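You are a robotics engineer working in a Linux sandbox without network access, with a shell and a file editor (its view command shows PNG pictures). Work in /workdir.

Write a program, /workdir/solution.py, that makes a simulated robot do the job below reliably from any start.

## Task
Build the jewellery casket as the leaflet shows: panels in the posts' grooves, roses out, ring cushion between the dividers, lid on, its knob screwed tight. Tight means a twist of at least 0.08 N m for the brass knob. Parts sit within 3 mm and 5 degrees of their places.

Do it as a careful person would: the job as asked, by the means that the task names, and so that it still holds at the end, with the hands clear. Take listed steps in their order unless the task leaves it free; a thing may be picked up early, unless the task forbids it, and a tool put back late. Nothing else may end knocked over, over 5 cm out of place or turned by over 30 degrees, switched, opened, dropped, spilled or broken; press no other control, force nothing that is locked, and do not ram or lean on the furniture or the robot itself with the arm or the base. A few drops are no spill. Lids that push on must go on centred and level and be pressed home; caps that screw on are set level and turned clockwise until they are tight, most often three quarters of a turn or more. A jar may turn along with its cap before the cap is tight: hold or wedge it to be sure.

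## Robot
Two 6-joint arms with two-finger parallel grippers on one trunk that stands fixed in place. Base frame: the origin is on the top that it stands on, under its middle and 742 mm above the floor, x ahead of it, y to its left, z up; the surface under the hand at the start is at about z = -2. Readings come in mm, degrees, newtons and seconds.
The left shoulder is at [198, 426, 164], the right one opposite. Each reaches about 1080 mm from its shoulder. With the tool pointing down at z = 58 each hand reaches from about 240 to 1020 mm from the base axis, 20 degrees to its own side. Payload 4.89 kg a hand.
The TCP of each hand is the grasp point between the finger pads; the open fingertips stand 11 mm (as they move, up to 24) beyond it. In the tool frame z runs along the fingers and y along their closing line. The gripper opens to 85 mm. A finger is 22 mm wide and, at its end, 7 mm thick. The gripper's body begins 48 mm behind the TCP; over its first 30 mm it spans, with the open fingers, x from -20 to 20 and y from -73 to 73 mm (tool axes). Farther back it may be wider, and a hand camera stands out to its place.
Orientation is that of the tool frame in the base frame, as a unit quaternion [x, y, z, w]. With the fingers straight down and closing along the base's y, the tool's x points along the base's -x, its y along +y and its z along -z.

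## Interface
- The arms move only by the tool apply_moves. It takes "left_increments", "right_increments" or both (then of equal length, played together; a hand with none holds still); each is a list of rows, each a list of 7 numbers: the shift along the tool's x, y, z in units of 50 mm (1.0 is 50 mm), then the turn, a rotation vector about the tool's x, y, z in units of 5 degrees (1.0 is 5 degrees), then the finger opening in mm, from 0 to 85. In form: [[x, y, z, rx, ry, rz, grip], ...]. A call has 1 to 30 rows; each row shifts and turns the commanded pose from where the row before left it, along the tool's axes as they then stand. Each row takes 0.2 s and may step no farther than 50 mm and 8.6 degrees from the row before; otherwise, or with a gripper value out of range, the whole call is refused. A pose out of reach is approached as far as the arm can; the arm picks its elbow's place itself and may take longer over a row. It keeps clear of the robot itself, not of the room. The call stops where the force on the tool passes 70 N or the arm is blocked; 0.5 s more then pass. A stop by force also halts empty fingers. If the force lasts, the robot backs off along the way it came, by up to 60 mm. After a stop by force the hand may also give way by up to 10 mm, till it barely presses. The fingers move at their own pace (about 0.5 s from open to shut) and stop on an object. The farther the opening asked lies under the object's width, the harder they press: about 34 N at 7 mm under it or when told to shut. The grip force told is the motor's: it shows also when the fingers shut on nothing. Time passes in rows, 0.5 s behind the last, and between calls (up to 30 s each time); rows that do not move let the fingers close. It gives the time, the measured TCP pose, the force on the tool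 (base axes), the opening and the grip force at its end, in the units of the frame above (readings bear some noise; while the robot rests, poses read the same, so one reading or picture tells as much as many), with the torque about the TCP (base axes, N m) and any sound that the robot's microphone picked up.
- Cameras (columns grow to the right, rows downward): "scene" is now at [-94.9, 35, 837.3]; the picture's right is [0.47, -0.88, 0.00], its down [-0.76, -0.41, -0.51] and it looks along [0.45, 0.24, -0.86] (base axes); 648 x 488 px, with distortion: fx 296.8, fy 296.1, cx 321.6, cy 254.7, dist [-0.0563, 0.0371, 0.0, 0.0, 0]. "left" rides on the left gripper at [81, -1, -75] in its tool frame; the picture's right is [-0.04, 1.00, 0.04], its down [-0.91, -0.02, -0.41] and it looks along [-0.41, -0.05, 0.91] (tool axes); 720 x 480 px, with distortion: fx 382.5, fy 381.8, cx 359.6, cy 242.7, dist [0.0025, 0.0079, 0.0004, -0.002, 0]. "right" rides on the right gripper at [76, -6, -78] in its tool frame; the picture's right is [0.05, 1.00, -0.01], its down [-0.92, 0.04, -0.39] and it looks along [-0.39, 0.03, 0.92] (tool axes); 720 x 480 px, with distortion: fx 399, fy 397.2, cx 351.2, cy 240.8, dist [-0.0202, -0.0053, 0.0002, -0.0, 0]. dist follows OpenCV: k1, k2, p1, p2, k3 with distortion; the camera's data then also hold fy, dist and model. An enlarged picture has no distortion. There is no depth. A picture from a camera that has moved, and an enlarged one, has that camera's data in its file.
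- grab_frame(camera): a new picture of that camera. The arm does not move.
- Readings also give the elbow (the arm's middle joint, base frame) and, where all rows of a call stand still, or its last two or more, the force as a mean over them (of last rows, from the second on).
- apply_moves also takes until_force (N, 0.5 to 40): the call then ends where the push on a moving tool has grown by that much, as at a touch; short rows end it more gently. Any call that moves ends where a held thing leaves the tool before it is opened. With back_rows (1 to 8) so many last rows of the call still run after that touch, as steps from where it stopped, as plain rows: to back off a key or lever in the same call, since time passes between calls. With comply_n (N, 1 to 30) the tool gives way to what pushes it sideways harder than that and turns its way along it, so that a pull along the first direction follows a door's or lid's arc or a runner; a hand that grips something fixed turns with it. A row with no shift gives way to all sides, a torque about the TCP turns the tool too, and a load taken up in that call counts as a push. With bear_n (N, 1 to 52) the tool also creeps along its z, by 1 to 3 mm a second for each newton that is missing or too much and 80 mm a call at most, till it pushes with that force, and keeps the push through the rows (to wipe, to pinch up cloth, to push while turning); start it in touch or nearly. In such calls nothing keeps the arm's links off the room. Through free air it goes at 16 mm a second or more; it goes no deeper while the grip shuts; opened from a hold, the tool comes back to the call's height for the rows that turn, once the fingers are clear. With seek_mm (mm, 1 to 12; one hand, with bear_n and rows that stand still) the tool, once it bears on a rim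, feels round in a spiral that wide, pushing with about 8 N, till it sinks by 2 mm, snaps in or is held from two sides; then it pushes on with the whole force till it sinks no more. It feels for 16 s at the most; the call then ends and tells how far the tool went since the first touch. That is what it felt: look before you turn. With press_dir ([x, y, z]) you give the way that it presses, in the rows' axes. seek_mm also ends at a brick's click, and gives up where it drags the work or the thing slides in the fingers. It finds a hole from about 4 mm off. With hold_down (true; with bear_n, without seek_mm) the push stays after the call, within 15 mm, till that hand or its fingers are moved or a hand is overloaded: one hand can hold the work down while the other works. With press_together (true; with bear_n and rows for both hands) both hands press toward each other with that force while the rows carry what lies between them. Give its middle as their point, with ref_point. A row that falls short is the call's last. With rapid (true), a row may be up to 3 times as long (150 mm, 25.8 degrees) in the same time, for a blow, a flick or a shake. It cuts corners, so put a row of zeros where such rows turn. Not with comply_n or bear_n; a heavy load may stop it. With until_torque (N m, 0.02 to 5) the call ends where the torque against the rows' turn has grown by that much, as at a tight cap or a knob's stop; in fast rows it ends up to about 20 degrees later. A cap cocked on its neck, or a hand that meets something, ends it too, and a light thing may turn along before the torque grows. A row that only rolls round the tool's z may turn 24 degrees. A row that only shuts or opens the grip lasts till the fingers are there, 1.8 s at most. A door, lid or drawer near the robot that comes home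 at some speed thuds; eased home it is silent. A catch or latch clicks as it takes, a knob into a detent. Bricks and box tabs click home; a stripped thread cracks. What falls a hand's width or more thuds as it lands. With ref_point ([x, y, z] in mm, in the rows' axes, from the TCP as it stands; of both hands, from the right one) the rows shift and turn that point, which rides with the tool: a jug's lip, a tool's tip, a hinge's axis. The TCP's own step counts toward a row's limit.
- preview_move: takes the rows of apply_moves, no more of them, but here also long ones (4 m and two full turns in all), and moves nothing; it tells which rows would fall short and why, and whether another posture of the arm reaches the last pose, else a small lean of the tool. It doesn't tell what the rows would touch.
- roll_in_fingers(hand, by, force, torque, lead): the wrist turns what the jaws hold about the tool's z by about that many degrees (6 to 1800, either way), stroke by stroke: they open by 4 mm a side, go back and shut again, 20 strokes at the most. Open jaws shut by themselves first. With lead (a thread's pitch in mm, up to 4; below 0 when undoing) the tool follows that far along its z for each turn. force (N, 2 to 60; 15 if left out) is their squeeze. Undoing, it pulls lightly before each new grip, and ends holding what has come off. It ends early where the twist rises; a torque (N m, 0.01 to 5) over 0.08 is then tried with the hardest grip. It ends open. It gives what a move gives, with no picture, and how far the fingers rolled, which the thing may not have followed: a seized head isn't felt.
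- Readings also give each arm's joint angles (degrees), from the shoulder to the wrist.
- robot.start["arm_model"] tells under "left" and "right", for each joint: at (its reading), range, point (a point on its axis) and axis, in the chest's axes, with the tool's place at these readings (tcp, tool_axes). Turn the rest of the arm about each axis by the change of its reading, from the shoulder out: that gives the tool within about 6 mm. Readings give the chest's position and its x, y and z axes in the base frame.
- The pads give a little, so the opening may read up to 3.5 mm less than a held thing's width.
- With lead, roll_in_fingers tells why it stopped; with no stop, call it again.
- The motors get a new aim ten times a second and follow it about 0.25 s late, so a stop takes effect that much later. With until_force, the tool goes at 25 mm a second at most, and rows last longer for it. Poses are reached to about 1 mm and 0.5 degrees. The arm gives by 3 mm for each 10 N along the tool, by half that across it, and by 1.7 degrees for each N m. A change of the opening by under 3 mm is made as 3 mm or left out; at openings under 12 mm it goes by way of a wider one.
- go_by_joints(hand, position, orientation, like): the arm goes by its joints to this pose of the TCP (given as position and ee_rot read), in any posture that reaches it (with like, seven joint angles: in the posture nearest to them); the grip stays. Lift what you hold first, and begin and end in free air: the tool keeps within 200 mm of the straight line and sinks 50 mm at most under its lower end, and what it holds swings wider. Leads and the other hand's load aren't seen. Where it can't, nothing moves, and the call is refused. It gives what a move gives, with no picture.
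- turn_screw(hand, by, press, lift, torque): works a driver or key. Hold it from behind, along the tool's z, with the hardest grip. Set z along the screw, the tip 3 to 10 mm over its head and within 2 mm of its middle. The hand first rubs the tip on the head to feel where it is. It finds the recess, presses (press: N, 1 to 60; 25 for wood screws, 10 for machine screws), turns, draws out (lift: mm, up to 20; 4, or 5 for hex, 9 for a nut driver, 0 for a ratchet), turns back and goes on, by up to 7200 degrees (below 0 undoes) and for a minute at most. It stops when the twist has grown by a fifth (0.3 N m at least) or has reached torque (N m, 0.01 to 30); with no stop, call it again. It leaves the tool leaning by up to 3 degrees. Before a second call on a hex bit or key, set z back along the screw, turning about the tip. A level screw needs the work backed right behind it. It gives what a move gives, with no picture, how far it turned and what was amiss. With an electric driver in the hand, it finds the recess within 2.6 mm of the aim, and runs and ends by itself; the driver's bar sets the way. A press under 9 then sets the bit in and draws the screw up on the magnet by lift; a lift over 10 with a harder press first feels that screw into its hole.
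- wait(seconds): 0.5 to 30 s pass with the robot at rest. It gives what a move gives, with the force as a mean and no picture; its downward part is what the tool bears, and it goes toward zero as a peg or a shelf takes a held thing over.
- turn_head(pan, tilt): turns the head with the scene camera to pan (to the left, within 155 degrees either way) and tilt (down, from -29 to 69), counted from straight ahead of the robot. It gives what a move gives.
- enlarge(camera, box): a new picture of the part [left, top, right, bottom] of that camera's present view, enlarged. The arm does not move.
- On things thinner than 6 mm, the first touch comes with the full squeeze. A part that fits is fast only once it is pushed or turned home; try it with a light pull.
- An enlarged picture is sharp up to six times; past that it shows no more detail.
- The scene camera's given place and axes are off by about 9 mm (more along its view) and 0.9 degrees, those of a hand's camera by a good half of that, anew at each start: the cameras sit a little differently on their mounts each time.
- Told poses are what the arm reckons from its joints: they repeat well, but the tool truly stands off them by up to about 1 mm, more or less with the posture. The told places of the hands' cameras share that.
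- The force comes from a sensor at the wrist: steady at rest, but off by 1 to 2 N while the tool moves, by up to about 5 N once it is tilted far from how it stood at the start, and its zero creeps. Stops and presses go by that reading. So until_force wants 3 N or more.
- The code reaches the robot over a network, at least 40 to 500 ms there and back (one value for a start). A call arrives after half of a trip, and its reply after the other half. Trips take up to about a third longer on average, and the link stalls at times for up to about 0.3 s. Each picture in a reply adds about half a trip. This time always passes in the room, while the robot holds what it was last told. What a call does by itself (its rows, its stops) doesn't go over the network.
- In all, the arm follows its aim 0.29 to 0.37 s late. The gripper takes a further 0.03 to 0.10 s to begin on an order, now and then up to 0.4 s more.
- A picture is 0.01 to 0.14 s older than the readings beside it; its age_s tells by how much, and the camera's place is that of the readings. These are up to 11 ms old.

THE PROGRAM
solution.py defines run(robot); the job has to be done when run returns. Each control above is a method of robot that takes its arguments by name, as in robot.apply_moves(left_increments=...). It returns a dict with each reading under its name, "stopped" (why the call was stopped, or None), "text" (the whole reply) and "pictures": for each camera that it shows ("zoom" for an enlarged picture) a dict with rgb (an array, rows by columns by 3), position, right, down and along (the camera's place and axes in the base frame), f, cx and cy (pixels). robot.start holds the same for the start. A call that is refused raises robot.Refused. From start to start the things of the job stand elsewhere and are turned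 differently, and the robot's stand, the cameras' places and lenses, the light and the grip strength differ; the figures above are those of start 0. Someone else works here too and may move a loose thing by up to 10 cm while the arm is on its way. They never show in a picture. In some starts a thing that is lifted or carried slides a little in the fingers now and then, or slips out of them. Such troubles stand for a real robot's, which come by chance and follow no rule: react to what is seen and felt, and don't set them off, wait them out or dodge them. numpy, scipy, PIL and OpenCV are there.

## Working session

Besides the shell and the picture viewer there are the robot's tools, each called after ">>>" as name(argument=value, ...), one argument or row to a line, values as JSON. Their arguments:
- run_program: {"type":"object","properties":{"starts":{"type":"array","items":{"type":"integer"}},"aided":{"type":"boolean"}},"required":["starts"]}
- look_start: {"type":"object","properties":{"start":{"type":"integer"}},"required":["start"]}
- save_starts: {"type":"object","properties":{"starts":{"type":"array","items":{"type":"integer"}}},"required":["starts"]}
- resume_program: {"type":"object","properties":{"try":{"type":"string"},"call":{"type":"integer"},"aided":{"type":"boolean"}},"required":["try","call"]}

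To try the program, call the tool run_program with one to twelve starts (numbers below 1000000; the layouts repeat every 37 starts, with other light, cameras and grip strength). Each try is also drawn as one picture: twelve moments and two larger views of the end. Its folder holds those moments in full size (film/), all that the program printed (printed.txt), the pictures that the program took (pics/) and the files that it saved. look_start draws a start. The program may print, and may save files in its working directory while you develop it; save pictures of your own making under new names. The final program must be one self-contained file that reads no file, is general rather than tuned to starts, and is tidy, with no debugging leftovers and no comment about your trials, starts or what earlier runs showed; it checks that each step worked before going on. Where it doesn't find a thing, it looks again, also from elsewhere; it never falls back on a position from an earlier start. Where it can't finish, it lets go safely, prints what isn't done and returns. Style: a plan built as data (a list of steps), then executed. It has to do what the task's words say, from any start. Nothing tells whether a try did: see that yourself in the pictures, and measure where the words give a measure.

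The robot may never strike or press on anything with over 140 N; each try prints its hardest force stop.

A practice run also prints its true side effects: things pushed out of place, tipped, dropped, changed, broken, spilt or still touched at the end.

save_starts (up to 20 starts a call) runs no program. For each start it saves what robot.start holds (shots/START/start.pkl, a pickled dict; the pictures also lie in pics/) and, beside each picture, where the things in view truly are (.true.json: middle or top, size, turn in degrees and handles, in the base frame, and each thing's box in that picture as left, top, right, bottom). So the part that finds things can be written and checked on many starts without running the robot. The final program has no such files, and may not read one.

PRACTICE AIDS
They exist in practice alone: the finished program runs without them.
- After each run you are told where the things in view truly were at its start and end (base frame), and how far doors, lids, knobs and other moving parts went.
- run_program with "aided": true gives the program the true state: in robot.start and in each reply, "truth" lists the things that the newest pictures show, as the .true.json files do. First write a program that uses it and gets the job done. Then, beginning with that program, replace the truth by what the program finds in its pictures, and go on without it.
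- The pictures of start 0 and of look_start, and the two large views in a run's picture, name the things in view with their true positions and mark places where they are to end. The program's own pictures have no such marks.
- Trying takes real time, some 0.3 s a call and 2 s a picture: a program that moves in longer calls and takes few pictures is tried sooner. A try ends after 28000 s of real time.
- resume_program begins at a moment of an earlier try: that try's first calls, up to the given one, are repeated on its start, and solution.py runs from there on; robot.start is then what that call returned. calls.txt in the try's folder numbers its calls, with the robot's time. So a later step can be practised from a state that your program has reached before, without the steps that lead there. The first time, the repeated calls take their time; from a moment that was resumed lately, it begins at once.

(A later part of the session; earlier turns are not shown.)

```bash
cd /workdir && cat src/50_arm.py
```

```text
# ---------------------------------------------------------------------------- the arm

WRIST, SIDE_STEP, KNUCKLE = 242.0, 134.0, 100.0    # links from the TCP back to the forearm
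WIDE_OPEN = 85.0
REST = {"left": (380, 180, 256), "right": (400, 0, 256)}    # where a hand waits, from its shoulder


def line(start, goal, step, twist=7.0):
    """Evenly spaced poses after start, up to goal."""
    six = six_of(inverse(start) @ goal)
    count = int(np.ceil(max(length(six[:3]) / step, length(six[3:]) / twist, 1e-6)))
    return [start @ motion(six * n / count) for n in range(1, count + 1)]


def backed(tool, height):
    """The tool moved up by about this much without its fingers sweeping what lies between them."""
    return shift(*height * unit(Z - tool[2, 1] * tool[:3, 1])) @ tool


class Arm:
    """One arm with its camera. aim is the pose that the robot was last told to take."""

    def __init__(self, robot, side):
        start = robot.start
        self.robot, self.side = robot, side
        self.handedness = 1 if side == "left" else -1
        self.shoulder = np.add(start["arm_model"][side]["point"][0], start["chest position"])
        self.skew = 0.0    # how far the middle wrist joint truly stands off its reading
        self.read(start)
        self.aim, self.asked = self.pose, min(self.opening, WIDE_OPEN)
        told = View(start["pictures"][side], None, self.opening).told
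        self.lens = Lens(inverse(self.pose) @ told, np.eye(4))

    def read(self, reply):
        told = shift(*reply[self.side + "_position"])
        told[:3, :3] = Rotation.from_quat(reply[self.side + "_ee_rot"]).as_matrix()
        self.pose = self.skewed(told, self.skew)
        self.force = np.array(reply[self.side + "_ft_force"], float)
        self.moment = np.array(reply[self.side + "_moment"], float)  #DEV
        self.opening = float(reply[self.side + "_gripper_width"])
        self.stopped = reply["stopped"]

    def neutral(self, position, direction):
        """The tool pose that points this way with the last joint in the middle of its range."""
        wrist = position - WRIST * unit(direction) - self.shoulder
        aside = np.degrees(np.arcsin(min(1.0, SIDE_STEP / length(wrist[:2]))))
        across = turn(Z, heading(wrist) + self.handedness * aside)[:3, 1]
        return frame(position, direction, np.cross(across, direction))

    def skewed(self, pose, degrees):
        """The tool pose with the middle wrist joint turned on by so much."""
        wrist = self.neutral(pose[:3, 3], pose[:3, 2]) @ shift(z=-WRIST)
        return wrist @ turn(X, degrees) @ inverse(wrist) @ pose

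    def roll(self, pose):
        return heading((inverse(self.neutral(pose[:3, 3], pose[:3, 2])) @ pose)[:3, 0])

    def reaches(self, pose):
        """Whether the arm can take this pose, clear of its own base and of the trunk."""
        wrist = carry(pose, -WRIST * Z)
        knuckle = wrist + KNUCKLE * self.neutral(pose[:3, 3], pose[:3, 2])[:3, 0]
        camera = carry(pose, (95, 0, -85)) - self.shoulder
        return (length((wrist - self.shoulder)[:2]) > 215 and 202 < length(knuckle - self.shoulder) < 790
                and knuckle[2] > 125 and min(length(wrist[:2]), length(knuckle[:2])) > 70
                and abs(self.roll(pose)) < 168 and length([*camera[:2], max(camera[2], 0)]) > 150)

    def strain(self, points):
        """How far these points lie from the middle of the arm's range."""
        return np.abs(length((points - self.shoulder)[..., :2]) - 520)

    def arc(self, start, goal, step, twist):
        """Poses from start to goal that swing round the shoulder and keep the last joint in range."""
        ends = []
        for pose in (start, goal):
            x, y, z = pose[:3, 3] - self.shoulder
            ends.append(np.r_[heading((x, y)), np.hypot(x, y), z, self.roll(pose), pose[:3, 2]])
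        fine = [self.neutral(self.shoulder + carry(turn(Z, swing), (radius, 0, z)), way) @ turn(Z, roll)
                for swing, radius, z, roll, *way in np.linspace(*ends, 241)]
        efforts = [max(np.divide(apart(a, b), (step, twist))) for a, b in zip(fine[::8], fine[8::8])]
        total = np.r_[0, np.cumsum(efforts)]
        marks = np.linspace(0, total[-1], int(total[-1]) + 2)[1:-1]
        return [fine[round(8 * np.interp(mark, total, range(len(total))))] for mark in marks] + [goal]

    def rows(self, poses):
        told = [self.skewed(pose, -self.skew) for pose in [self.aim] + poses]
        steps = [six_of(inverse(a) @ b) for a, b in zip(told, told[1:])]
        return [[*map(float, six / (50, 50, 50, 5, 5, 5)), float(self.asked)] for six in steps]

    def can_follow(self, poses):
        some = poses[::-(len(poses) // 30 + 1)][::-1]
        text = self.robot.preview_move(**{self.side + "_increments": self.rows(some)})["text"]
        if "every row is in reach" not in text: log("preview", P(poses[-1]), text[:400])  #DEV
        return "every row is in reach" in text

    def can_reach(self, pose):
        """Whether the robot itself finds that the hand can come down to this pose, and a little past it."""
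        start, end = (raised(each, 250 - each[2, 3]) for each in (self.aim, pose))
        past = shift(*3 * unit(self.shoulder[:2] - pose[:2, 3]), -4) @ pose
        inward = shift(*-4 * unit(pose[:2, 3])) @ pose
        return self.can_follow([start] + self.arc(start, end, 100.0, 25.0) + line(end, past, 40.0) + [inward])

    def follow(self, poses, **guard):
        """Moves through the poses; tells whether the guard (until_force or until_torque) ended it."""
        poses = [pose for a, b in zip([self.aim] + poses, poses) for pose in line(a, b, 49.0, 8.5)]
        for first in range(0, len(poses), 30):
            some = poses[first:first + 30]
            self.read(self.robot.apply_moves(**{self.side + "_increments": self.rows(some)}, **guard))
            self.aim = self.pose if self.stopped else trued(some[-1])
            if self.stopped and guard and "asked" in self.stopped:
                return True
            if self.stopped:
                raise Trouble("the arm stopped: " + self.stopped)
        return False

    def is_at(self, goal):
        distance, angle = apart(self.pose, goal)
        return distance < 4 and angle < 2

    def fly(self, poses):
        """Moves through free air and comes to rest."""
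        goal = poses[-1]
        for _ in range(2):
            self.follow(poses + [goal] * 2)
            if self.is_at(goal):
                self.aim = goal @ motion(six_of(inverse(goal) @ self.pose) / 2)
                return
            log("SHORT", six_of(inverse(goal) @ self.pose))  #DEV
            self.aim, poses = self.pose, line(self.pose, goal, 10.0)
            if len(poses) > 2:
                break
        raise Trouble("the hand fell short of its aim")

    def glide(self, goal, step=25.0):
        self.fly(line(self.aim, goal, step))

    def rise(self, height, step=15.0):
        self.glide(raised(self.aim, height), step)

    def park(self):
        """Goes up as far as it can, and over to its resting place."""
        rest = self.neutral(self.shoulder + REST[self.side], -Z)
        for height in (rest[2, 3], 320, 240):
            above = raised(self.aim, height - self.aim[2, 3])
            path = line(self.aim, above, 40.0) + self.arc(above, rest, 40.0, 8.0)
            if self.can_follow(path):
                return self.fly(path)
        raise Trouble(f"the {self.side} hand finds no way back")

    def feel(self, goal, force, step):
        """Moves toward the goal; tells whether this much force stopped it on the way."""
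        self.aim = self.pose
        start = self.pose  #DEV
        touched = self.follow(line(self.aim, goal, step, step / 2), until_force=force)
        self.aim = self.pose
        log("feel %.1f of %.1f" % (start[2, 3] - self.pose[2, 3], start[2, 3] - goal[2, 3]), touched, force, self.force, self.moment @ self.pose[:3, :3], six_of(inverse(goal) @ self.pose)[[0, 1, 4, 5]])  #DEV
        if not touched and not self.is_at(goal):
            raise Trouble("the hand fell short of its aim")
        return touched

    def twist(self, pivot, degrees, torque):
        """Turns about the upright line through the pivot; tells whether this much torque stopped it."""
        self.aim = self.pose
        steps = np.linspace(0, degrees, int(abs(degrees)) + 2)[1:]
        start = self.pose  #DEV
        stopped = self.follow([twisted(self.pose, pivot, step) for step in steps], until_torque=torque)
        log("twist %.1f of %.1f" % (apart(start, self.pose)[1], degrees), stopped, self.force, self.moment)  #DEV
        return stopped

    def screw(self, degrees, torque, lead):
        """Turns what lies between the fingers clockwise; tells whether this much torque stopped it."""
        self.read(self.robot.roll_in_fingers(hand=self.side, by=degrees, torque=torque, lead=lead))
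        log("screw", six_of(inverse(self.aim) @ self.pose), self.force, self.opening)  #DEV
        self.aim, self.asked = self.pose, min(self.opening, WIDE_OPEN)
        if self.stopped and "asked" not in self.stopped:
            raise Trouble("the turning stopped: " + self.stopped)
        return bool(self.stopped)

    def settle(self, goal, miss):
        """Comes to rest at the goal so closely that miss(pose) is below one, if it can.

        The joints stick in small moves, so each try is a hop that stirs them all."""
        neutral = self.neutral(goal[:3, 3], goal[:3, 2])
        hop = shift(z=8) @ neutral @ motion((0, 0, 0, 1.0, 0, 1.8)) @ inverse(neutral)
        for tries in range(1, 12):
            self.follow([hop @ goal] * 2 + [goal] * 2)
            self.aim = goal @ motion(six_of(inverse(goal) @ self.pose) / min(tries + 0.5, 4))
            if miss(self.pose) < 0.9 + tries / 15:
                break
        log("settle", tries, "%.2f" % miss(self.pose), six_of(inverse(goal) @ self.pose))  #DEV

    def grip(self, opening):
        self.asked = float(np.clip(opening, 0, WIDE_OPEN))
        self.follow([self.aim] * 3)

    def clasp(self, width):
        """Closes the fingers; tells whether they hold a thing of this width."""
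        self.grip(width - 9)
        log("gripped", self.opening, self.force)  #DEV
        return max(width - 5.0, 2.0) < self.opening < width + 2.0

    def view(self, picture):
        view = View(picture, self.lens, self.opening)
        view.told = self.skewed(view.tool, self.skew) @ self.lens.mount
        return view

    def look(self):
        return self.view(self.robot.grab_frame(camera=self.side)["pictures"][self.side])

    def zoom(self, view, points):
        """An enlarged picture of these points in the present view."""
        pixels = np.clip(view.project(points), 0, view.size)
        low, high = pixels.min(0) - 12, pixels.max(0) + 12
        half = np.clip(((high - low) / view.size).max(), 1 / 6, 1) * view.size / 2
        middle = np.clip((low + high) / 2, half, view.size - half)
        box = [int(round(edge)) for edge in (*(middle - half), *(middle + half))]
        return self.view(self.robot.enlarge(camera=self.side, box=box)["pictures"]["zoom"])
```

```bash
cd /workdir && sed -n 1,290p src/60_bench.py
```

```text
# ---------------------------------------------------------------------------- planning

@dataclass
class Handling:
    """How a kind of part is held. Of each list, the first choice is the best."""
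    width: float       # what the fingers span
    yaws: tuple        # headings of the tool's x on the part
    depths: tuple      # how far the fingertips reach below the part's top
    slides: tuple      # shifts of the fingers along the tool's x
    pitches: tuple     # leans of the tool about its closing line
    spares: tuple      # how much wider than the part the fingers open
    tops: tuple = ((0, 0, 0),)    # the turns that bring other faces of the part to the top


@dataclass
class Joint:
    """How a kind of part goes into its seat."""
    guides: tuple      # the kinds of part that set its place along its x and along its y
    play: tuple        # how far off it may be along these and still go in
    entry: float       # how far it sinks from the seat's mouth
    above: float       # the height over the seat from which it comes down
    touch: float       # the force that tells that it has missed the mouth
    lead: float = 0    # how much lower one end is held, so that it goes in first


def both_ways(*values):
    return (0,) + tuple(sign * value for value in values for sign in (1, -1))


ALL_ROUND = tuple(range(0, 360, 30))
HANDLING = {
    "post": Handling(17.8, (0, 90, 180, 270), (24,), both_ways(4, 8), both_ways(8, 15, 30, 45), (16, 9)),
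    "long panel": Handling(3.9, (0, 180), (28, 20, 14, 9), both_ways(15, 30, 45), both_ways(15, 30), (14, 9)),
    "short panel": Handling(3.9, (0, 180), (28, 20, 14, 9), both_ways(13, 26), both_ways(15, 30), (14, 9)),
    "divider": Handling(3.9, (0, 180), (18, 14, 10), both_ways(13, 26), both_ways(15, 30), (14, 9)),
    "cushion": Handling(36.6, (90, 270), (10,), (0,), both_ways(8, 15, 30), (14, 9)),
    "lid": Handling(STUD, ALL_ROUND, (-0.8,), (0,), (0,), (12,)),
    "knob": Handling(23.8, ALL_ROUND, (15,), (0,), both_ways(15, 30), (16, 9)),
}
FACES, FLANKS = ((90, 0, 0), (-90, 0, 0)), ((0, 90, 0), (0, -90, 0))
OFF_CENTRE = both_ways(12, 24, 36)[1:]
RESCUE = {    # further ways to hold a part that has fallen
    "post": Handling(17.8, (0, 90, 180, 270), (24, 16, 34, 44), both_ways(4, 8, 12),
                     both_ways(*range(30, 106, 15)), (14, 7)),
    "long panel": Handling(49.5, (0, 180), (8, 5, 4, 3), both_ways(15, 30, 45, 60), both_ways(15, 30), (12, 7), FACES),
    "short panel": Handling(49.5, (0, 180), (8, 5, 4, 3), OFF_CENTRE, both_ways(15, 30), (12, 7), FACES),
    "divider": Handling(33.7, (0, 180), (8, 5, 4, 3), OFF_CENTRE, both_ways(15, 30), (12, 7), FACES),
    "cushion": Handling(29.5, (90, 270), (18, 12), (22, -22, 34, -34), both_ways(15, 30), (14, 9), FLANKS),
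}
JOINTS = {
    "post": Joint(("plinth", "plinth"), (0.5, 0.5), TENON_LENGTH, 35, 3.5),
    "long panel": Joint(("post", "post"), (0.9, 0.5), 49.6, 72, 2.0, 5.0),
    "short panel": Joint(("post", "post"), (0.8, 0.5), 49.6, 72, 2.5, 5.0),
    "divider": Joint(("long panel", "plinth"), (1.2, 0.35), 6.3, 64, 2.5, 3.0),
    "cushion": Joint(("divider", "long panel"), (1.2, 1.5), 27.4, 58, 3.0),
    "lid": Joint(("short panel", "long panel"), (0.8, 0.8), LID_PLUG, 30, 2.5),
    "knob": Joint(("lid", "lid"), (0.5, 0.5), STUD_LENGTH, 30, 3.0),
}
EASY, DETOUR = 9.5, 4.0    # a cost that is not worth bettering, and the cost of one more move
HOVER = 4.0    # how high a part that is laid down may still be when a fingertip meets the board
PAD = 11.0    # from the fingertips to the middle of what the pads hold
HAND_POINTS = np.vstack([box.skin(14) for box in HAND_BOXES])


@cache
def hand_points(opening):
    return np.vstack([HAND_POINTS] + [box.skin(6) for box in finger_boxes(opening)])


@dataclass
class Grasp:
    pose: np.ndarray    # of the tool, in the part's frame
    width: float
    opening: float
    pitch: float
    cost: float


def knob_grasps(knob):
    """The ways to hold a fallen knob across its head; the farther in on the pads, the better."""
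    width, head = knob.size[0], shift(z=(KNOB_PROFILE[3][1] + KNOB_PROFILE[4][1]) / 2 * knob.shape.scale)
    ground, finger = carry(knob.pose, knob.shape.edges[:, :3])[:, 2].min(), finger_boxes(width)[0].corners()
    for yaw, pitch in itertools.product(ALL_ROUND, range(-165, 181, 15)):
        way = head @ turn(Z, yaw) @ turn(X, 180) @ turn(Y, pitch)
        _, slope, rise = (knob.pose @ way)[2, :3]
        if abs(slope) > 0.3 or rise > -0.42:
            continue
        for bite, slide, spare in itertools.product((9, 7, 5.5, 4.5), both_ways(3, 6), (14, 7)):
            pose = way @ shift(slide, 0, bite - tip_reach(width))
            if carry(knob.pose @ pose, finger)[:, 2].min() > ground:
                cost = abs(pitch) / 60 + 1.2 * max(9 - bite, abs(slide) - 2) + (14 - spare) / 8
                yield Grasp(pose, width, width + spare, pitch, cost)


def grasps_of(part):
    if part.kind == "knob" and part.fallen:
        yield from knob_grasps(part)
        return
    for how in [HANDLING[part.kind]] + ([RESCUE[part.kind]] if part.fallen else []):
        width = how.width * part.shape.scale
        tops = [shift(z=part.size[2] / 2) @ way @ shift(z=abs(way[:3, 2] @ part.size) / 2)
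                for way in map(turn, how.tops)]
        for top, yaw, depth, slide, pitch in itertools.product(tops, how.yaws, how.depths, how.slides, how.pitches):
            pad = top @ turn(Z, yaw) @ shift(slide, 0, PAD - depth * part.shape.scale) @ turn(X, 180)
            pose = pad @ turn(Y, pitch) @ shift(z=PAD - tip_reach(width))
            cost = abs(pitch) / (20 if part.fallen else 10) + abs(slide) / 15 + 5 * abs(1 - depth / how.depths[0])
            for spare in how.spares:
                yield Grasp(pose, width, width + spare, pitch, cost + (how.spares[0] - spare) / 8)


def pinches_of(part):
    """Grasps from above across a fallen part's outline, however its faces are turned."""
    skin = np.vstack([box.skin(3) for box in part.boxes()])
    for yaw in heading(part.pose[:3, part.size.argmax()]) + np.arange(0, 360, 90):
        level = pointing_down(part.middle, yaw)
        points = carry(inverse(level), skin)
        for slide in np.linspace(-1, 1, 7) * np.ptp(points[:, 0]) / 3:
            _, across, down = points[np.abs(points[:, 0] - slide) < 9].T
            sides, width = (across.min(), across.max()), np.ptp(across)
            contact = max(down[np.abs(across - side) < 1.5].min() for side in sides)
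            for bite, pitch, spare in itertools.product((9, 6, 3), both_ways(15, 30), (14, 7)):
                pad = inverse(part.pose) @ level @ shift(slide, np.mean(sides), contact + bite - PAD)
                pose = pad @ turn(Y, pitch) @ shift(z=PAD - tip_reach(width))
                cost = abs(pitch) / 15 + abs(slide) / 10 + (9 - bite) / 2 + (14 - spare) / 8
                if width + spare < WIDE_OPEN:
                    yield Grasp(pose, width, width + spare, pitch, cost)


@dataclass(eq=False)
class Seat:
    """A place in the casket: the poses that are right for it, in the plinth's frame, and its part."""
    kind: str
    poses: list
    part: Part = None
    former: Part = None    # the part as it sat here before it was missed


class Mouth:
    """How far an opening may lie from where it was seen, as the pecks at it have shown:
    along the part, and across it at each of its one or two feet."""
    GRID = np.linspace(-3, 3, 61)

    def __init__(self, play, feet):
        self.plays = [play[0]] + feet * [play[1]]
        self.offsets = np.meshgrid(*[self.GRID] * (1 + feet), indexing="ij", sparse=True)
        along, first, last = (self.offsets[axis] for axis in (0, 1, feet))
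        self.belief = (0.6 + along ** 2 + (first + last) ** 2 / 4 + (first - last) ** 2) ** -(2 + feet / 2)

    def admits(self, axis, miss):
        return ramp(self.plays[axis] - np.abs(miss), -0.15, 0.15)

    def learn(self, foot, x, y, entered):
        beyond = x - self.offsets[0]
        if len(self.offsets) > 2:    # each end of a panel is stopped only by its own post
            beyond = np.maximum(beyond if foot == 1 else -beyond, 0)
        chance = 0.01 + 0.9 * self.admits(0, beyond) * self.admits(foot, self.offsets[foot] - y)
        self.belief *= chance if entered else 1 - chance

    def best(self):
        """The offsets with the best odds: along the part, across its first foot and across its last."""
        odds = self.belief
        for axis in range(odds.ndim):
            odds = ndimage.convolve1d(odds, self.admits(axis, self.GRID), axis, mode="constant")
        return self.GRID[np.take(np.unravel_index(odds.argmax(), odds.shape), (0, 1, -1))]


@dataclass
class Move:
    """Takes a part to the goal pose: its seat, or with no seat a free spot where it stands upright."""
    part: Part
    grasp: Grasp
    goal: np.ndarray
    seat: Seat
    cost: float

    def __lt__(self, other):
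        return self.cost < other.cost


class Bench:
    """What is known of the work board and the things on it."""

    def __init__(self, board, scale):
        self.board, self.scale, self.front = board, scale, heading(-board[:3, 1])
        self.shapes = {kind: shape_of(kind, scale) for kind in SIZE}
        self.plinth = self.part("plinth", board)
        self.seats = [Seat(kind, poses) for kind in HANDLING for poses in seats_of(kind, self.scale)]
        self.loose, self.lost = [], []    # the parts yet to be put in; those that went missing
        self.missed = []    # the tool poses for a grip to which the hand did not get
        self.fittings = [Box(board @ shift(x * self.scale, y * self.scale), np.array([w / 2, d / 2, h]) * self.scale)
                         for x, y, w, d, h in FITTINGS]
        self.middle = board @ shift(*np.multiply(BOARD_MIDDLE, self.scale))
        self.half = np.multiply(BOARD, self.scale / 2)
        leaflet = self.middle @ shift(0, self.half[1] + 14, -BOARD_THICKNESS) @ turn(X, -25)
        self.surroundings = [Box.between((-900, -900, -100), (900, 900, -BOARD_THICKNESS)).moved(board),
                             Box.between((*-self.half, -100), (*self.half, 0)).moved(self.middle),
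                             Box.between((-340, 0, 0), (340, 150, 305)).moved(leaflet)]

    def part(self, kind, pose=None):
        return Part(kind, self.shapes[kind], pose)

    def placed(self, *kinds):
        return [seat.part for seat in self.seats if seat.part and seat.kind in (kinds or HANDLING)]

    def free_seats(self, kind):
        return [seat for seat in self.seats if seat.kind == kind and not seat.part]

    def parts(self, but=None):
        return [part for part in [self.plinth] + self.placed() + self.loose if part is not but]

    def boxes(self, but=None):
        return self.fittings + [box for part in self.parts(but) for box in part.boxes()]

    def place_in(self, seat, pose):
        """Of the poses that are right for the seat, the one that is nearest to this pose."""
        return min(self.plinth.pose @ seat.poses, key=lambda right: apart(right, pose)[1])

    def seat_under(self, part):
        """The free seat that the part has entered, whichever way it faces, or None."""
        for seat in self.free_seats(part.kind):
            offset = part.middle - part.at(self.place_in(seat, part.pose)).middle
            if length(offset[:2]) < 5 and -4 < offset[2] < JOINTS[part.kind].entry and part.tilt < 20:
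                return seat
        return None

    def book(self, part):
        """Books the part as in place if it is; the knob need only stand on its stud."""
        if seat := self.seat_under(part):
            right = self.place_in(seat, part.pose)
            offset, angle = part.middle - part.at(right).middle, apart(right, part.pose)[1]
            log("INSPECT", part.kind, six_of(inverse(right) @ part.pose))  #DEV
            if part.tilt < 6 if part.kind == "knob" else length(offset) < 2.7 and angle < 4.5:
                seat.part = part
                self.loose.remove(part)
        return part not in self.loose

    def missing(self, kind):
        return len(self.free_seats(kind)) - sum(part.kind == kind for part in self.loose)

    def track(self, views, starts, windows):
        """Follows the casket if it has been pushed: from these starts, its edges are fitted as one."""
        casket = Shape(self.scale)
        for part in [self.plinth] + self.placed():
            casket.add(part.shape, inverse(self.plinth.pose) @ part.pose)
        others = [box for part in self.loose for box in part.boxes()]
        fit = max(fit_edges(Part("plinth", casket, start), views, others, LEVEL, windows) for start in starts)
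        log("track %.2f" % fit.score, six_of(inverse(self.plinth.pose) @ fit.pose))  #DEV
        if fit.score > 0.35:
            self.move_casket(fit.pose)

    def update(self, views):
        """Brings all up to date by views of the whole board."""
        pushed = find_plinth(Chart(self.plinth.pose, (460, 400), 2.0), views, self.scale)
        self.track(views, [self.plinth.pose] + ([] if pushed is None else [pushed]), (4.0, 2.0, 1.0, 0.5))
        self.recall_seats(views)
        for part in list(self.loose):
            if not self.confirm(part, views, 0.55):
                self.forget(part)
        self.search(views)
        if not any(map(self.missing, HANDLING)) and not any(part.fallen for part in self.loose):
            self.check_seats(views)

    def confirm(self, part, views, least):
        """Whether the part is seen about where it was; if so, its pose is brought up to date."""
        fit = fit_edges(part, nearest(views, part.middle), self.boxes(part), ANY_WAY, (2.5, 1.2, 0.6))
        log("recheck", part.kind, "%.2f %.2f" % (fit.score, fit.ends), six_of(inverse(part.pose) @ fit.pose))  #DEV
        if seen := fit.score > least and fit.ends > 0.75 * fit.score:
            part.pose = fit.pose
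        return seen

    def recall_seats(self, views):
        """Takes up the parts again that were missed in their seats, but are seen there after all."""
        for seat in self.seats:
            if seat.former and not seat.part and self.confirm(seat.former, views, 0.6):
                self.loose = [part for part in self.loose
                              if part.kind != seat.kind or self.seat_under(part) not in (None, seat)] + [seat.former]
                seat.former = None

    def check_seats(self, views):
        """Frees the seats that are seen to have lost their parts."""
        for seat in self.seats:
            if seat.part in (self.placed("lid", "knob") or self.placed()):
                near, others = nearest(views, seat.part.middle), self.boxes(seat.part)
                if sum(view.shows(seat.part.top[None], others)[0] for view in near) >= 3:
                    fit = fit_edges(seat.part, near, others, ANY_WAY, (2.5, 1.2, 0.6))
                    log("reseat", seat.kind, "%.2f" % fit.score)  #DEV
                    if fit.score < 0.52:
                        self.lost.append(seat.part)
                        seat.part, seat.former = None, seat.part
```

```bash
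cd /workdir && sed -n 290,520p src/60_bench.py
```

```text
    def forget(self, part):
        self.loose.remove(part)
        self.lost.append(part)

    def search(self, views):
        """Finds the missing parts: first those that stand on the board, then the others."""
        if self.missing("lid"):
            chart = Chart(raised(self.middle, LID_REST), (800, 440), 2.0)
            if (pose := find_lid(chart, views, self.scale, self.plinth.boxes())) is not None:
                fit = fit_edges(self.part("lid", pose), views, (), ANY_WAY, (4.0, 2.0, 1.0, 0.5))
                log("lid", P(fit.pose), fit.score)  #DEV
                if fit.score > 0.55:
                    self.loose.append(self.part("lid", fit.pose))
        chart = Chart(self.middle @ shift(y=-25), 2 * self.half + (140, 80))
        for kind in ("cushion", "post", "long panel", "short panel", "divider", "knob"):
            if count := self.missing(kind):
                known = [box for part in self.parts() for box in part.boxes()]
                self.loose += find_standing(chart, views, self.part(kind), count, known)
        if any(map(self.missing, HANDLING)):
            self.find_fallen(chart, views)
        for part in self.loose:
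            if part.kind in BOARDS + ("cushion",):
                part.pose = self.right_way_round(part, views)
            if part.kind == "knob" and part.fallen:
                part.pose = frame(part.pose[:3, 3], part.pose[:3, 2], Z)

    def find_fallen(self, chart, views):
        sketches = [Sketch(view) for view in views]
        region = Box.between((0, 0, -BOARD_THICKNESS), (*chart.cells, 100)).moved(chart.pose)
        edges = edges_in_space(sketches, region, self.boxes() + self.surroundings[2:])
        guesses = []
        for kind in filter(self.missing, HANDLING):
            candidates = fallen_guesses(self.part(kind), chart, sketches, edges)
            guesses += itertools.islice((each for each in candidates if self.credible(each, views)), 36)
        while guesses:
            others = self.boxes()
            fits = [fit_any_turn(guess, nearest(views, guess.middle), others, ANY_WAY, (3.0, 1.5, 0.7))
                    for guess in guesses]
            ranked = sorted(zip(fits, guesses), key=lambda pair: -pair[0].score - pair[1].size[0] / 600)
            guesses = [guess.at(fit.pose) for fit, guess in ranked
                       if fit.score > 0.5 and self.credible(guess.at(fit.pose), views)]
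            log("fallen", [(g.kind, round(float(f.score), 2), g.at(f.pose).middle.round().astype(int).tolist(), round(g.at(f.pose).tilt)) for f, g in ranked if self.credible(g.at(f.pose), views)][:1])  #DEV
            self.loose += guesses[:1]
            guesses = [guess for guess in guesses[1:] if self.missing(guess.kind) and self.credible(guess, views)]

    def credible(self, part, views):
        """Whether the part has room and support where it is thought to lie, and the board does not show there."""
        body, boxes, near = part.body.moved(part.pose), self.boxes(), nearest(views, part.middle)
        core = Box(body.pose, np.maximum(body.half - 3.5, 0.1)).skin(6)
        room = np.min([box.distance(core) for box in boxes], 0)
        if room.min() < -0.5 or np.median(room) < 1.2 or core[:, 2].min() < self.board[2, 3] - BOARD_THICKNESS:
            return False
        if not self.overhang(part.middle) and clearance(part.hull().skin(6), boxes + self.surroundings) > 6:
            return False
        colour, least = (brassy, 0.6) if part.kind == "knob" else (unlike_board, 0.8)
        return (colour_at(core, near, colour).mean() > least
                and sum(view.shows(core, boxes).mean() for view in near) > 1)

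    def set_facing(self, part, views):
        """Turns the part's frame to where its roses or grooves are seen; tells whether there was need to."""
        others, yaw = self.boxes(part), 0
        if part.kind in PANELS:
            evidence = part.roses + rose_side(part, views, others)
            log("roses", part.roses, evidence)  #DEV
            part.roses, yaw = min(abs(evidence), 3.0), 180 * (evidence < 0)
        elif part.kind == "post" and not part.fallen:
            scores = [fit_edges(part.at(part.pose @ turn(Z, 90 * n)), views, others, SEATED, (0.5,)).score
                      for n in range(4)]
            log("facing", np.array(scores))  #DEV
            yaw = 90 * np.argmax(np.add(scores, (0.02, 0, 0, 0)))
        part.pose = part.pose @ turn(Z, yaw)
        return yaw > 0

    def right_way_round(self, part, views):
        """Of the poses with the same outline: one with the roses where they are seen, and
        upright or else least turned from how the part last stood."""
        self.set_facing(part, views)
        middle = shift(z=part.size[2] / 2)
        poses = part.pose @ middle @ (FLIPS[::2] if part.kind in PANELS else FLIPS) @ inverse(middle)
        lost = [other for other in self.lost if other.kind == part.kind and other.tilt < 45 < part.tilt < 135]
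        if not lost:
            return max(poses, key=lambda pose: pose[2, 2])
        last = min(lost, key=lambda other: length((other.middle - part.middle)[:2]))
        return min(poses, key=lambda pose: apart(last.pose, pose)[1])

    def guide(self, kind, point):
        """The nearest part of this kind in the casket, and the pose that is right for it."""
        if kind == "plinth":
            return self.plinth, self.plinth.pose
        seats = [seat for seat in self.seats if seat.kind == kind]
        seat = min(seats, key=lambda seat: length(seat.part.middle - point))
        return seat.part, self.place_in(seat, seat.part.pose)

    def contacts(self, move):
        """The corners of the part's foot at the seat's mouth, each with an axis and its guide there."""
        joint = JOINTS[move.part.kind]
        corners = np.c_[SQUARE * move.part.size[:2] / 2, np.full(4, joint.entry * self.scale)]
        return [(corner, axis, *self.guide(kind, carry(move.goal, corner)))
                for axis, kind in zip((X, Y), joint.guides) for corner in corners]

    def fitting_pose(self, move):
        """The pose in the seat that lies midway between the guides as they stand."""
        goal, rows, offsets = self.place_in(move.seat, move.goal), [], []
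        for corner, axis, guide, right in self.contacts(move):
            offsets.append((carry(inverse(goal) @ guide.pose @ inverse(right) @ goal, corner) - corner) @ axis)
            rows.append([*axis[:2], np.radians(np.cross(corner, axis)[2])])
        x, y, yaw = np.linalg.lstsq(rows, offsets, rcond=None)[0]
        log("fitting", x, y, yaw, np.array(offsets))  #DEV
        return goal @ shift(x, y) @ turn(Z, yaw)

    def move_casket(self, pose):
        change = pose @ inverse(self.plinth.pose)
        for part in [self.plinth] + self.placed():
            part.pose = trued(change @ part.pose)

    def overhang(self, point, margin=0.0):
        """How far a point lies beyond the board's rim, where unknown things may stand."""
        return max(0, (np.abs(carry(inverse(self.middle), point)[:2]) - self.half).max() + margin)

    def awkwardness(self, arm, tool, opening, obstacles):
        """The cost of bringing the hand down to this pose; infinite if it cannot be done."""
        if tool[2, 2] > -0.2 or abs(tool[2, 1]) > 0.78 or not all(arm.reaches(raised(tool, up)) for up in (0, 90)):
            return np.inf
        points = [carry(backed(tool, up), hand_points(round(opening))) for up in (-1, 15)]
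        room = clearance(np.vstack(points), obstacles, 6.0)
        if room < 0:
            return np.inf
        camera = carry(tool, (108, 0, -62))
        cramped = max(0, 270 - length((camera - arm.shoulder)[:2]))
        return ((6 - room) ** 2 / 6 + cramped / 40 + (self.overhang(camera) + self.overhang(carry(tool, -150 * Z))) / 25
                + abs(arm.roll(tool)) / 300 + angle_between(tool[:3, 2], -Z) ** 2 / 1500)

    def picks(self, arm, part, others=(), ways=grasps_of):
        """The better grasps by which the part can be taken from where it is, the best first."""
        obstacles = self.boxes(part) + self.surroundings + list(others)
        grasps, least, doubtful = [], np.inf, False
        for grasp in sorted(ways(part), key=lambda grasp: grasp.cost):
            if grasp.cost > least + (6 if part.fallen else 2.5):
                break
            tool = part.pose @ grasp.pose
            grasp.cost += 8 * abs(tool[2, 1]) + self.awkwardness(arm, tool, grasp.opening, obstacles)
            grasp.cost += 2 * sum(np.less(apart(tool, pose), (12, 12)).all() for pose in self.missed)
            if grasp.cost == np.inf:
                continue
            if (grasp.cost < least or doubtful) and not arm.can_reach(tool):
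                doubtful = True
            else:
                least = min(least, grasp.cost)
                grasps.append(grasp)
        return sorted(grasps, key=lambda grasp: grasp.cost)

    def moves_to_seat(self, arm, part, grasps):
        obstacles = self.boxes(part) + self.surroundings
        short = {"cushion": 14, "lid": 2}.get(part.kind, 0)
        steepest = {"post": 30, "knob": 0}.get(part.kind, 15)
        for grasp in [grasp for grasp in grasps if abs(grasp.pitch) <= steepest][:24]:
            for seat in self.free_seats(part.kind):
                for goal in self.plinth.pose @ seat.poses:
                    tool = raised(goal @ grasp.pose, short)
                    swing = abs(arm.roll(tool) - arm.roll(part.pose @ grasp.pose))
                    outward = length(carry(inverse(self.plinth.pose) @ tool, 80 * X)[:2])
                    cost = self.awkwardness(arm, tool, grasp.width + 10, obstacles)
                    yield Move(part, grasp, goal, seat, grasp.cost + cost + swing / 400 + outward / 100)

    def free_spots(self, arm, part):
        """The roomiest places on the board within easy reach, some way apart."""
        grid = np.array(list(itertools.product(*[np.arange(25 - half, half - 25, 10) for half in self.half], [0])))
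        places = carry(self.middle, grid)
        room = np.min([box.distance(places + 5 * Z) for box in self.boxes(part)], 0)
        rim = (self.half - np.abs(grid[:, :2])).min(1)
        effort = arm.strain(places) / 25 + length(places - part.middle) / 80
        merit = np.minimum(room, 50) + np.minimum(rim, 70) / 2 - effort
        spots = []
        for index in np.argsort(-merit):
            if room[index] > 20 and all(length(places[index] - spot) > 28 for spot in spots):
                spots.append(places[index])
        return spots[:20]

    def moves_aside(self, arm, part, grasps, rest=np.eye(4)):
        """For each pose in which the part can rest like this on a free spot, the best move there."""
        things, skin = self.boxes(part), part.at(np.eye(4)).hull().skin(8)
        ways = {}
        for grasp in grasps:
            tool = rest @ grasp.pose
            if abs(tool[2, 1]) < 0.1 and carry(tool, hand_points(round(grasp.opening)))[:, 2].min() > 1.5:
                ways.setdefault(tuple(tool[:3, :3].round(1).flat), grasp)
        for spot, yaw in itertools.product(self.free_spots(arm, part) if ways else (), ALL_ROUND):
            goal = shift(*spot) @ turn(Z, heading(self.board[:3, 0]) + yaw) @ rest
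            if clearance(carry(goal, skin), things) < 12 or any(map(self.overhang, part.at(goal).hull().corners())):
                continue
            moves = []
            for grasp in list(ways.values())[:5]:
                cost = self.awkwardness(arm, goal @ grasp.pose, grasp.opening, things + self.surroundings)
                moves.append(Move(part, grasp, goal, None, grasp.cost + cost))
            yield min(moves)

    def plan(self, arm, parts):
        """The best move of one of these parts: to a seat, or else to where it can be gripped anew."""
        picks = [(part, grasps) for part in parts if (grasps := self.picks(arm, part))]
        for planner in (self.moves_to_seat, self.moves_aside):
            if move := best_of(arm, [move for part, grasps in picks for move in planner(arm, part, grasps)]):
                return move
        raise Trouble("there is no room to grip the " + parts[0].kind)

    def way_up(self, arm, part, detours=2):
        """The first of the moves that stand a post or the knob up with ease, or None.

        It may first be laid on its side elsewhere, and before that be taken upside down to where this can be done."""
        grasps = self.picks(arm, part)
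        direct = best_of(arm, self.moves_aside(arm, part, grasps))
        limit = direct.cost - DETOUR if direct else np.inf
        side = shift(-part.size[2] / 2, 0, part.size[0] / 2 + HOVER) @ turn(Y, 90)
        upside_down = shift(z=part.size[2] + HOVER) @ turn(X, 180)
        choices = [side @ turn(Z, roll) for roll in HANDLING[part.kind].yaws], [upside_down]
        for further, rests in enumerate(choices[:detours] if limit > EASY else ()):
            tried = []
            for move in sorted(move for rest in rests for move in self.moves_aside(arm, part, grasps, rest)):
                laid = part.at(raised(move.goal, -HOVER))
                if len(tried) == 10 or move.cost >= limit:
                    break
                if all(length(laid.top - top) > 15 for top in tried) and best_of(arm, [move]):
                    tried.append(laid.top)
                    if (onward := self.way_up(arm, laid, further)) and onward.cost < limit:
                        return move
        return direct

    def way_out(self, arm, part):
        """The move that takes a fallen part as it lies to where there is more room round it, or None."""
        things = self.boxes(part)
        rest = shift(*-part.middle[:2], HOVER - part.hull().corners()[:, 2].min()) @ part.pose
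```

```bash
cd /workdir && cat dev/x_slip.py && for s in 233 249; do echo "=== $s"; grep  "TROUBLE\|SLIP\|DRAW\|drawn\|ASIDE\|HAND OVER\|fallen\|INJECT" runs/037_start$s/log.txt | cut -c1-260 | head -30; done
```

```text
_insert, _rescue = Builder.insert, Builder.rescue
def _slipping(b, move):
    kind, arm = move.part.kind, b.arm
    if 'rng' not in _D:
        rng = _D['rng'] = np.random.default_rng(int(b.bench.board[0, 3] * 1000))
        _D['todo'] = {'post': rng.integers(4), **{str(k): rng.integers(2) * (k in BOARDS) for k in rng.choice(BOARDS + ('cushion', 'knob'), 2, False)}}
        log('TEST drops', _D['todo'])
    _D['todo'][kind] = _D['todo'].get(kind, -5) - 1
    if _D['todo'][kind] != -1: return _insert(b, move)
    goal = raised(move.goal @ inverse(b.hold), JOINTS[kind].above)
    path, far = b.way_to(goal), length((goal - arm.pose)[:2, 3]) * _D['rng'].uniform(.15, .85)
    arm.fly(path[:1 + next(i for i, p in enumerate(path) if length((goal - p)[:2, 3]) < far)])
    arm.grip(b.grasp.width + 5)
    raise Trouble('TEST dropped the ' + kind)
def _drawing(b, part):
    if _FORCE_DRAW and 'drew' not in _D and 'rng' in _D and _D['rng'].random() < .4:
        _D['drew'] = 1; checkpoint(b, 'forced draw')
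        if b.draw(part): return True
    return _rescue(b, part)
Builder.insert, Builder.rescue = _slipping, _drawing
_FORCE_DRAW = True
_STOP = 90
=== 233
[107 111] fallen [('post', 0.79, [371, 406, 30], 47)]
[116 111] ASIDE post (362.0 387.2 10.1 yaw -35.9 tilt 46.9) pitch -15 cost 3.6 (486.2 384.6 5.2 yaw -77.2 tilt 0.0)
[262 330] TROUBLE TEST dropped the post 
[601 779] TROUBLE TEST dropped the short panel 
[651 822] fallen [('short panel', 0.86, [527, 296, 48], 70)]
[653 822] DRAW short panel (516.2 314.4 39.6 yaw -176.3 tilt 69.7) [ 2.08 54.96  0.  ] (535.6 303.7 71.5 yaw -137.2 tilt 150.0)
[659 869] drawn [ 1.5 55.6 -0.6] [ 0.8  1.  -1.1]
[705 908] fallen [('short panel', 0.84, [525, 294, 48], 110)]
[727 942] HAND OVER short panel (514.3 312.6 39.7 yaw -177.5 tilt 69.6) [ -9.35 -15.24  23.05 -89.44 -11.77  11.77] [ 32.44   0.    42.17 173.87  -0.   -46.59] (241.7 280.7 5.2 yaw -17.2 tilt 0.0)
[807 1068] fallen [('short panel', 0.83, [271, 271, 49], 90)]
[819 1106] HAND OVER short panel (293.4 264.2 48.8 yaw 50.9 tilt 90.0) [ 17.12 -14.21  23.05 -87.75 -23.51  23.51] [-26.    0.   43.9 180.    0.    0. ] (356.9 332.9 5.2 yaw -137.2 tilt 0.0)
[858 1169] TROUBLE the hand finds no free way 
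[939 1251] fallen [('short panel', 0.78, [422, 97, 5], 102)]
[989 1354] TROUBLE no short panel stands ready 
[1036 1396] TROUBLE no short panel stands ready 
[1083 1443] TROUBLE no short panel stands ready 
[1130 1492] TROUBLE no short panel stands ready 
[1177 1540] TROUBLE no short panel stands ready 
[1224 1589] TROUBLE no short panel stands ready 
[1271 1637] TROUBLE no short panel stands ready 
=== 249
[135 158] TROUBLE TEST dropped the post 
[185 204] fallen [('post', 0.73, [423, 348, 30], 79)]
[190 204] ASIDE post (426.0 377.5 25.0 yaw 176.1 tilt 79.4) pitch -30 cost 6.4 (507.2 380.9 1.5 yaw -74.6 tilt 0.0)
[597 789] TROUBLE TEST dropped the short panel 
[647 834] fallen [('short panel', 0.84, [568, 379, 14], 98)]
[649 834] DRAW short panel (591.2 378.1 17.4 yaw -91.7 tilt 98.1) [  0.31 -50.     0.  ] (563.5 374.9 38.9 yaw 45.4 tilt 165.0)
[655 880] drawn [  0.86 -49.7   -0.91] [ 0.5  0.5 -0.4]
[701 921] fallen [('short panel', 0.84, [568, 379, 14], 82)]
[713 956] HAND OVER short panel (591.3 378.1 17.3 yaw -91.7 tilt 98.3) [-12.    18.09  23.68  90.     0.     0.  ] [ 26.    -0.    52.11   0.   180.     0.  ] (351.9 337.5 1.5 yaw 45.4 tilt 0.0)
[753 1024] TROUBLE the hand finds no free way 
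[826 1114] fallen [('short panel', 0.85, [413, 105, 5], 91)]
[876 1220] TROUBLE no short panel stands ready 
[923 1262] TROUBLE no short panel stands ready 
[970 1313] TROUBLE no short panel stands ready 
[1017 1364] TROUBLE no short panel stands ready 
[1064 1414] TROUBLE no short panel stands ready 
[1111 1464] TROUBLE no short panel stands ready 
[1158 1514] TROUBLE no short panel stands ready 
```

```bash
cd /workdir && grep -v "grooves\|recheck\|standing\|reseat\|roses\|track" runs/037_start249/log.txt | awk -F'[][ ]' '$2>=701 && $2<=790' | cut -c1-330
```

```text
[701 921] ==== STEP 15 survey
[701 921] plinth match 0.568
[701 921] fallen [('short panel', 0.84, [568, 379, 14], 82)]
[701 921] survey ['lid', 'cushion', 'short panel', 'divider', 'divider', 'knob', 'short panel']
[701 921] ==== STEP 16 rescue short panel
[711 956] preview (250.3 267.1 53.6 yaw -104.6 tilt 180.0) right hand would fall short: row 9, 10, 11, 12, 13, 14, 15, 16 (row 9: the arm would meet the other arm; short by 24.0 mm and 2.0 degrees; no clear posture reaches the last pose from here)
[713 956] HAND OVER short panel (591.3 378.1 17.3 yaw -91.7 tilt 98.3) [-12.    18.09  23.68  90.     0.     0.  ] [ 26.    -0.    52.11   0.   180.     0.  ] (351.9 337.5 1.5 yaw 45.4 tilt 0.0)
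[721 970] measure short panel 0.77 0.60 [ 0.07 -0.19  0.02 -1.98 -0.01 -0.15] (591.3 378.0 17.1 yaw -91.7 tilt 96.3)
[721 970] measure short panel 0.90 0.90 [-0.02 -1.39  0.18 -0.2   0.01 -0.19] (591.2 378.2 15.8 yaw -91.7 tilt 96.1)
[723 974] settle 1 0.44 [ 0.04 -0.29  0.14 -0.01 -0.08  0.27]
[724 978] feel 31.7 of 31.7 False 4.0 [ 0.4 -0.1  0.1] [-0.06  0.01 -0.01] [ 0.27 -0.02  0.05 -0.29]
[725 980] gripped 47.1 [0.5 0.2 0.2]
[726 983] feel -15.6 of -16.0 False 5.0 [ 0.   0.4 -0.6] [-0.02  0.08  0.  ] [-0.15 -0.65 -0.08 -0.  ]
[733 1010] feel 36.2 of 35.3 False 4.0 [-0.8 -0.3  1.2] [ 0.06 -0.12 -0.01] [ 0.4   0.15  0.02 -0.05]
[734 1012] gripped 4.2 [-0.4 -0.7  1.5]
[740 1024] preview (370.2 356.0 78.6 yaw -134.6 tilt 180.0) right hand would fall short: row 9, 10 (row 9: joint 3 at its end (1 is at the shoulder); short by 11.0 mm and 0.0 degrees; another posture of the arm reaches the last pose)
[741 1024] preview (370.2 356.0 78.6 yaw -134.6 tilt 180.0) right hand would fall short: row 9, 10 (row 9: joint 3 at its end (1 is at the shoulder); short by 8.0 mm and 0.0 degrees; another posture of the arm reaches the last pose)
[742 1024] preview (370.2 356.0 78.6 yaw -134.6 tilt 180.0) right hand would fall short: row 9, 10, 11 (row 9: joint 3 at its end (1 is at the shoulder); short by 7.0 mm and 0.0 degrees; another posture of the arm reaches the last pose)
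[743 1024] preview (370.2 356.0 78.6 yaw -134.6 tilt 180.0) right hand would fall short: row 9, 10, 11 (row 9: joint 3 at its end (1 is at the shoulder); short by 20.0 mm and 0.0 degrees; another posture of the arm reaches the last pose)
[744 1024] preview (370.2 356.0 78.6 yaw -134.6 tilt 180.0) right hand would fall short: row 9, 10, 11 (row 9: joint 3 at its end (1 is at the shoulder); short by 20.0 mm and 0.0 degrees; another posture of the arm reaches the last pose)
[745 1024] preview (370.2 356.0 78.6 yaw -134.6 tilt 180.0) right hand would fall short: row 9, 10, 11, 12 (row 9: joint 3 at its end (1 is at the shoulder); short by 24.0 mm and 0.0 degrees; another posture of the arm reaches the last pose)
[746 1024] preview (370.2 356.0 78.6 yaw -134.6 tilt 180.0) right hand would fall short: row 9, 10, 11, 12 (row 9: joint 3 at its end (1 is at the shoulder); short by 25.0 mm and 0.0 degrees; another posture of the arm reaches the last pose)
[747 1024] preview (370.2 356.0 78.6 yaw -134.6 tilt 180.0) right hand would fall short: row 8, 9, 10, 11, 12 (row 8: joint 3 at its end (1 is at the shoulder); short by 8.0 mm and 0.0 degrees; another posture of the arm reaches the last pose)
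[748 1024] preview (370.2 356.0 78.6 yaw -134.6 tilt 180.0) right hand would fall short: row 8, 9, 10, 11, 12, 13 (row 8: joint 3 at its end (1 is at the shoulder); short by 10.0 mm and 0.0 degrees; another posture of the arm reaches the last pose)
[749 1024] preview (370.2 356.0 78.6 yaw -134.6 tilt 180.0) right hand would fall short: row 8, 9, 10, 11, 12, 13 (row 8: joint 3 at its end (1 is at the shoulder); short by 11.0 mm and 0.0 degrees; another posture of the arm reaches the last pose)
[750 1024] preview (370.2 356.0 78.6 yaw -134.6 tilt 180.0) right hand would fall short: row 8, 9, 10, 11, 12, 13, 14 (row 8: joint 3 at its end (1 is at the shoulder); short by 19.0 mm and 0.0 degrees; another posture of the arm reaches the last pose)
[751 1024] preview (370.2 356.0 78.6 yaw -134.6 tilt 180.0) right hand would fall short: row 7, 8, 9, 10, 11, 12, 13, 14 (row 7: joint 3 at its end (1 is at the shoulder); short by 5.0 mm and 0.0 degrees; another posture of the arm reaches the last pose)
[752 1024] preview (370.2 356.0 78.6 yaw -134.6 tilt 180.0) right hand would fall short: row 7, 8, 9, 10, 11, 12, 13, 14 (row 7: joint 3 at its end (1 is at the shoulder); short by 10.0 mm and 0.0 degrees; another posture of the arm reaches the last pose)
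[753 1024] preview (370.2 356.0 78.6 yaw -134.6 tilt 180.0) right hand would fall short: row 7, 8, 9, 10, 11, 12, 13, 14, 15 (row 7: joint 3 at its end (1 is at the shoulder); short by 17.0 mm and 0.0 degrees; another posture of the arm reaches the last pose)
[753 1024] TROUBLE the hand finds no free way 
[754 1027] gripped 3.4 [-0.3 -0.4  1.1]
[755 1034] feel -71.9 of -72.0 False 6.0 [-1.4 -0.7 -0.6] [ 0.08 -0.23  0.02] [ 0.43 -0.57  0.15  0.  ]
[757 1034] preview (250.3 267.1 53.6 yaw -104.6 tilt 180.0) right hand would fall short: row 6, 7, 8, 9, 10, 11, 12 (row 6: the arm would meet the other arm; short by 7.0 mm and 0.0 degrees; no clear posture reaches the last pose from here; it does with the tool turned by [8.0, 29.0, 0.0] degrees about the base axes)
[760 1034] preview (370.2 356.0 78.6 yaw -134.6 tilt 180.0) right hand would fall short: row 7, 8, 9, 10 (row 7: joint 3 at its end (1 is at the shoulder); short by 20.0 mm and 0.0 degrees; another posture of the arm reaches the last pose)
[761 1034] preview (370.2 356.0 78.6 yaw -134.6 tilt 180.0) right hand would fall short: row 7, 8, 9, 10 (row 7: joint 3 at its end (1 is at the shoulder); short by 39.0 mm and 0.0 degrees; another posture of the arm reaches the last pose)
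[762 1034] preview (370.2 356.0 78.6 yaw -134.6 tilt 180.0) right hand would fall short: row 6, 7, 8, 9, 10 (row 6: joint 3 at its end (1 is at the shoulder); short by 5.0 mm and 0.0 degrees; another posture of the arm reaches the last pose)
[763 1034] preview (370.2 356.0 78.6 yaw -134.6 tilt 180.0) right hand would fall short: row 6, 7, 8, 9, 10, 11 (row 6: joint 3 at its end (1 is at the shoulder); short by 7.0 mm and 0.0 degrees; another posture of the arm reaches the last pose)
[764 1034] preview (370.2 356.0 78.6 yaw -134.6 tilt 180.0) right hand would fall short: row 6, 7, 8, 9, 10, 11 (row 6: joint 3 at its end (1 is at the shoulder); short by 10.0 mm and 0.0 degrees; another posture of the arm reaches the last pose)
[765 1034] preview (370.2 356.0 78.6 yaw -134.6 tilt 180.0) right hand would fall short: row 6, 7, 8, 9, 10, 11 (row 6: joint 3 at its end (1 is at the shoulder); short by 30.0 mm and 0.0 degrees; another posture of the arm reaches the last pose)
[766 1034] preview (370.2 356.0 78.6 yaw -134.6 tilt 180.0) right hand would fall short: row 6, 7, 8, 9, 10, 11, 12 (row 6: joint 3 at its end (1 is at the shoulder); short by 39.0 mm and 0.0 degrees; another posture of the arm reaches the last pose)
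[767 1034] preview (370.2 356.0 78.6 yaw -134.6 tilt 180.0) right hand would fall short: row 5, 6, 7, 8, 9, 10, 11, 12 (row 5: joint 3 at its end (1 is at the shoulder); short by 7.0 mm and 0.0 degrees; another posture of the arm reaches the last pose)
[768 1034] preview (370.2 356.0 78.6 yaw -134.6 tilt 180.0) right hand would fall short: row 5, 6, 7, 8, 9, 10, 11, 12, 13 (row 5: joint 3 at its end (1 is at the shoulder); short by 11.0 mm and 0.0 degrees; another posture of the arm reaches the last pose)
[769 1034] preview (370.2 356.0 78.6 yaw -134.6 tilt 180.0) right hand would fall short: row 5, 6, 7, 8, 9, 10, 11, 12, 13 (row 5: joint 3 at its end (1 is at the shoulder); short by 39.0 mm and 0.0 degrees; another posture of the arm reaches the last pose)
[770 1034] preview (370.2 356.0 78.6 yaw -134.6 tilt 180.0) right hand would fall short: row 4, 5, 6, 7, 8, 9, 10, 11, 12, 13 (row 4: joint 3 at its end (1 is at the shoulder); short by 7.0 mm and 0.0 degrees; another posture of the arm reaches the last pose)
[771 1034] preview (370.2 356.0 78.6 yaw -134.6 tilt 180.0) right hand would fall short: row 5, 6, 7, 8, 9, 10, 11, 12, 13, 14 (row 5: joint 3 at its end (1 is at the shoulder); short by 29.0 mm and 0.0 degrees; another posture of the arm reaches the last pose)
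[772 1034] preview (370.2 356.0 78.6 yaw -134.6 tilt 180.0) right hand would fall short: row 5, 6, 7, 8, 9, 10, 11, 12, 13, 14 (row 5: joint 3 at its end (1 is at the shoulder); short by 37.0 mm and 0.0 degrees; another posture of the arm reaches the last pose)
[773 1034] preview (370.2 356.0 78.6 yaw -134.6 tilt 180.0) right hand would fall short: row 4, 5, 6, 7, 8, 9, 10, 11, 12, 13, 14 (row 4: joint 3 at its end (1 is at the shoulder); short by 12.0 mm and 0.0 degrees; another posture of the arm reaches the last pose)
[777 1064] feel 233.0 of 421.7 True 3.0 [-0.7 -0.5  0.5] [ 0.03 -0.14 -0.01] [-0.02  1.77 -0.   -0.  ]
[778 1066] opened 12.9 [-0.5 -0.4  0.6]
[781 1073] ==== PLAN 3 find the parts
```

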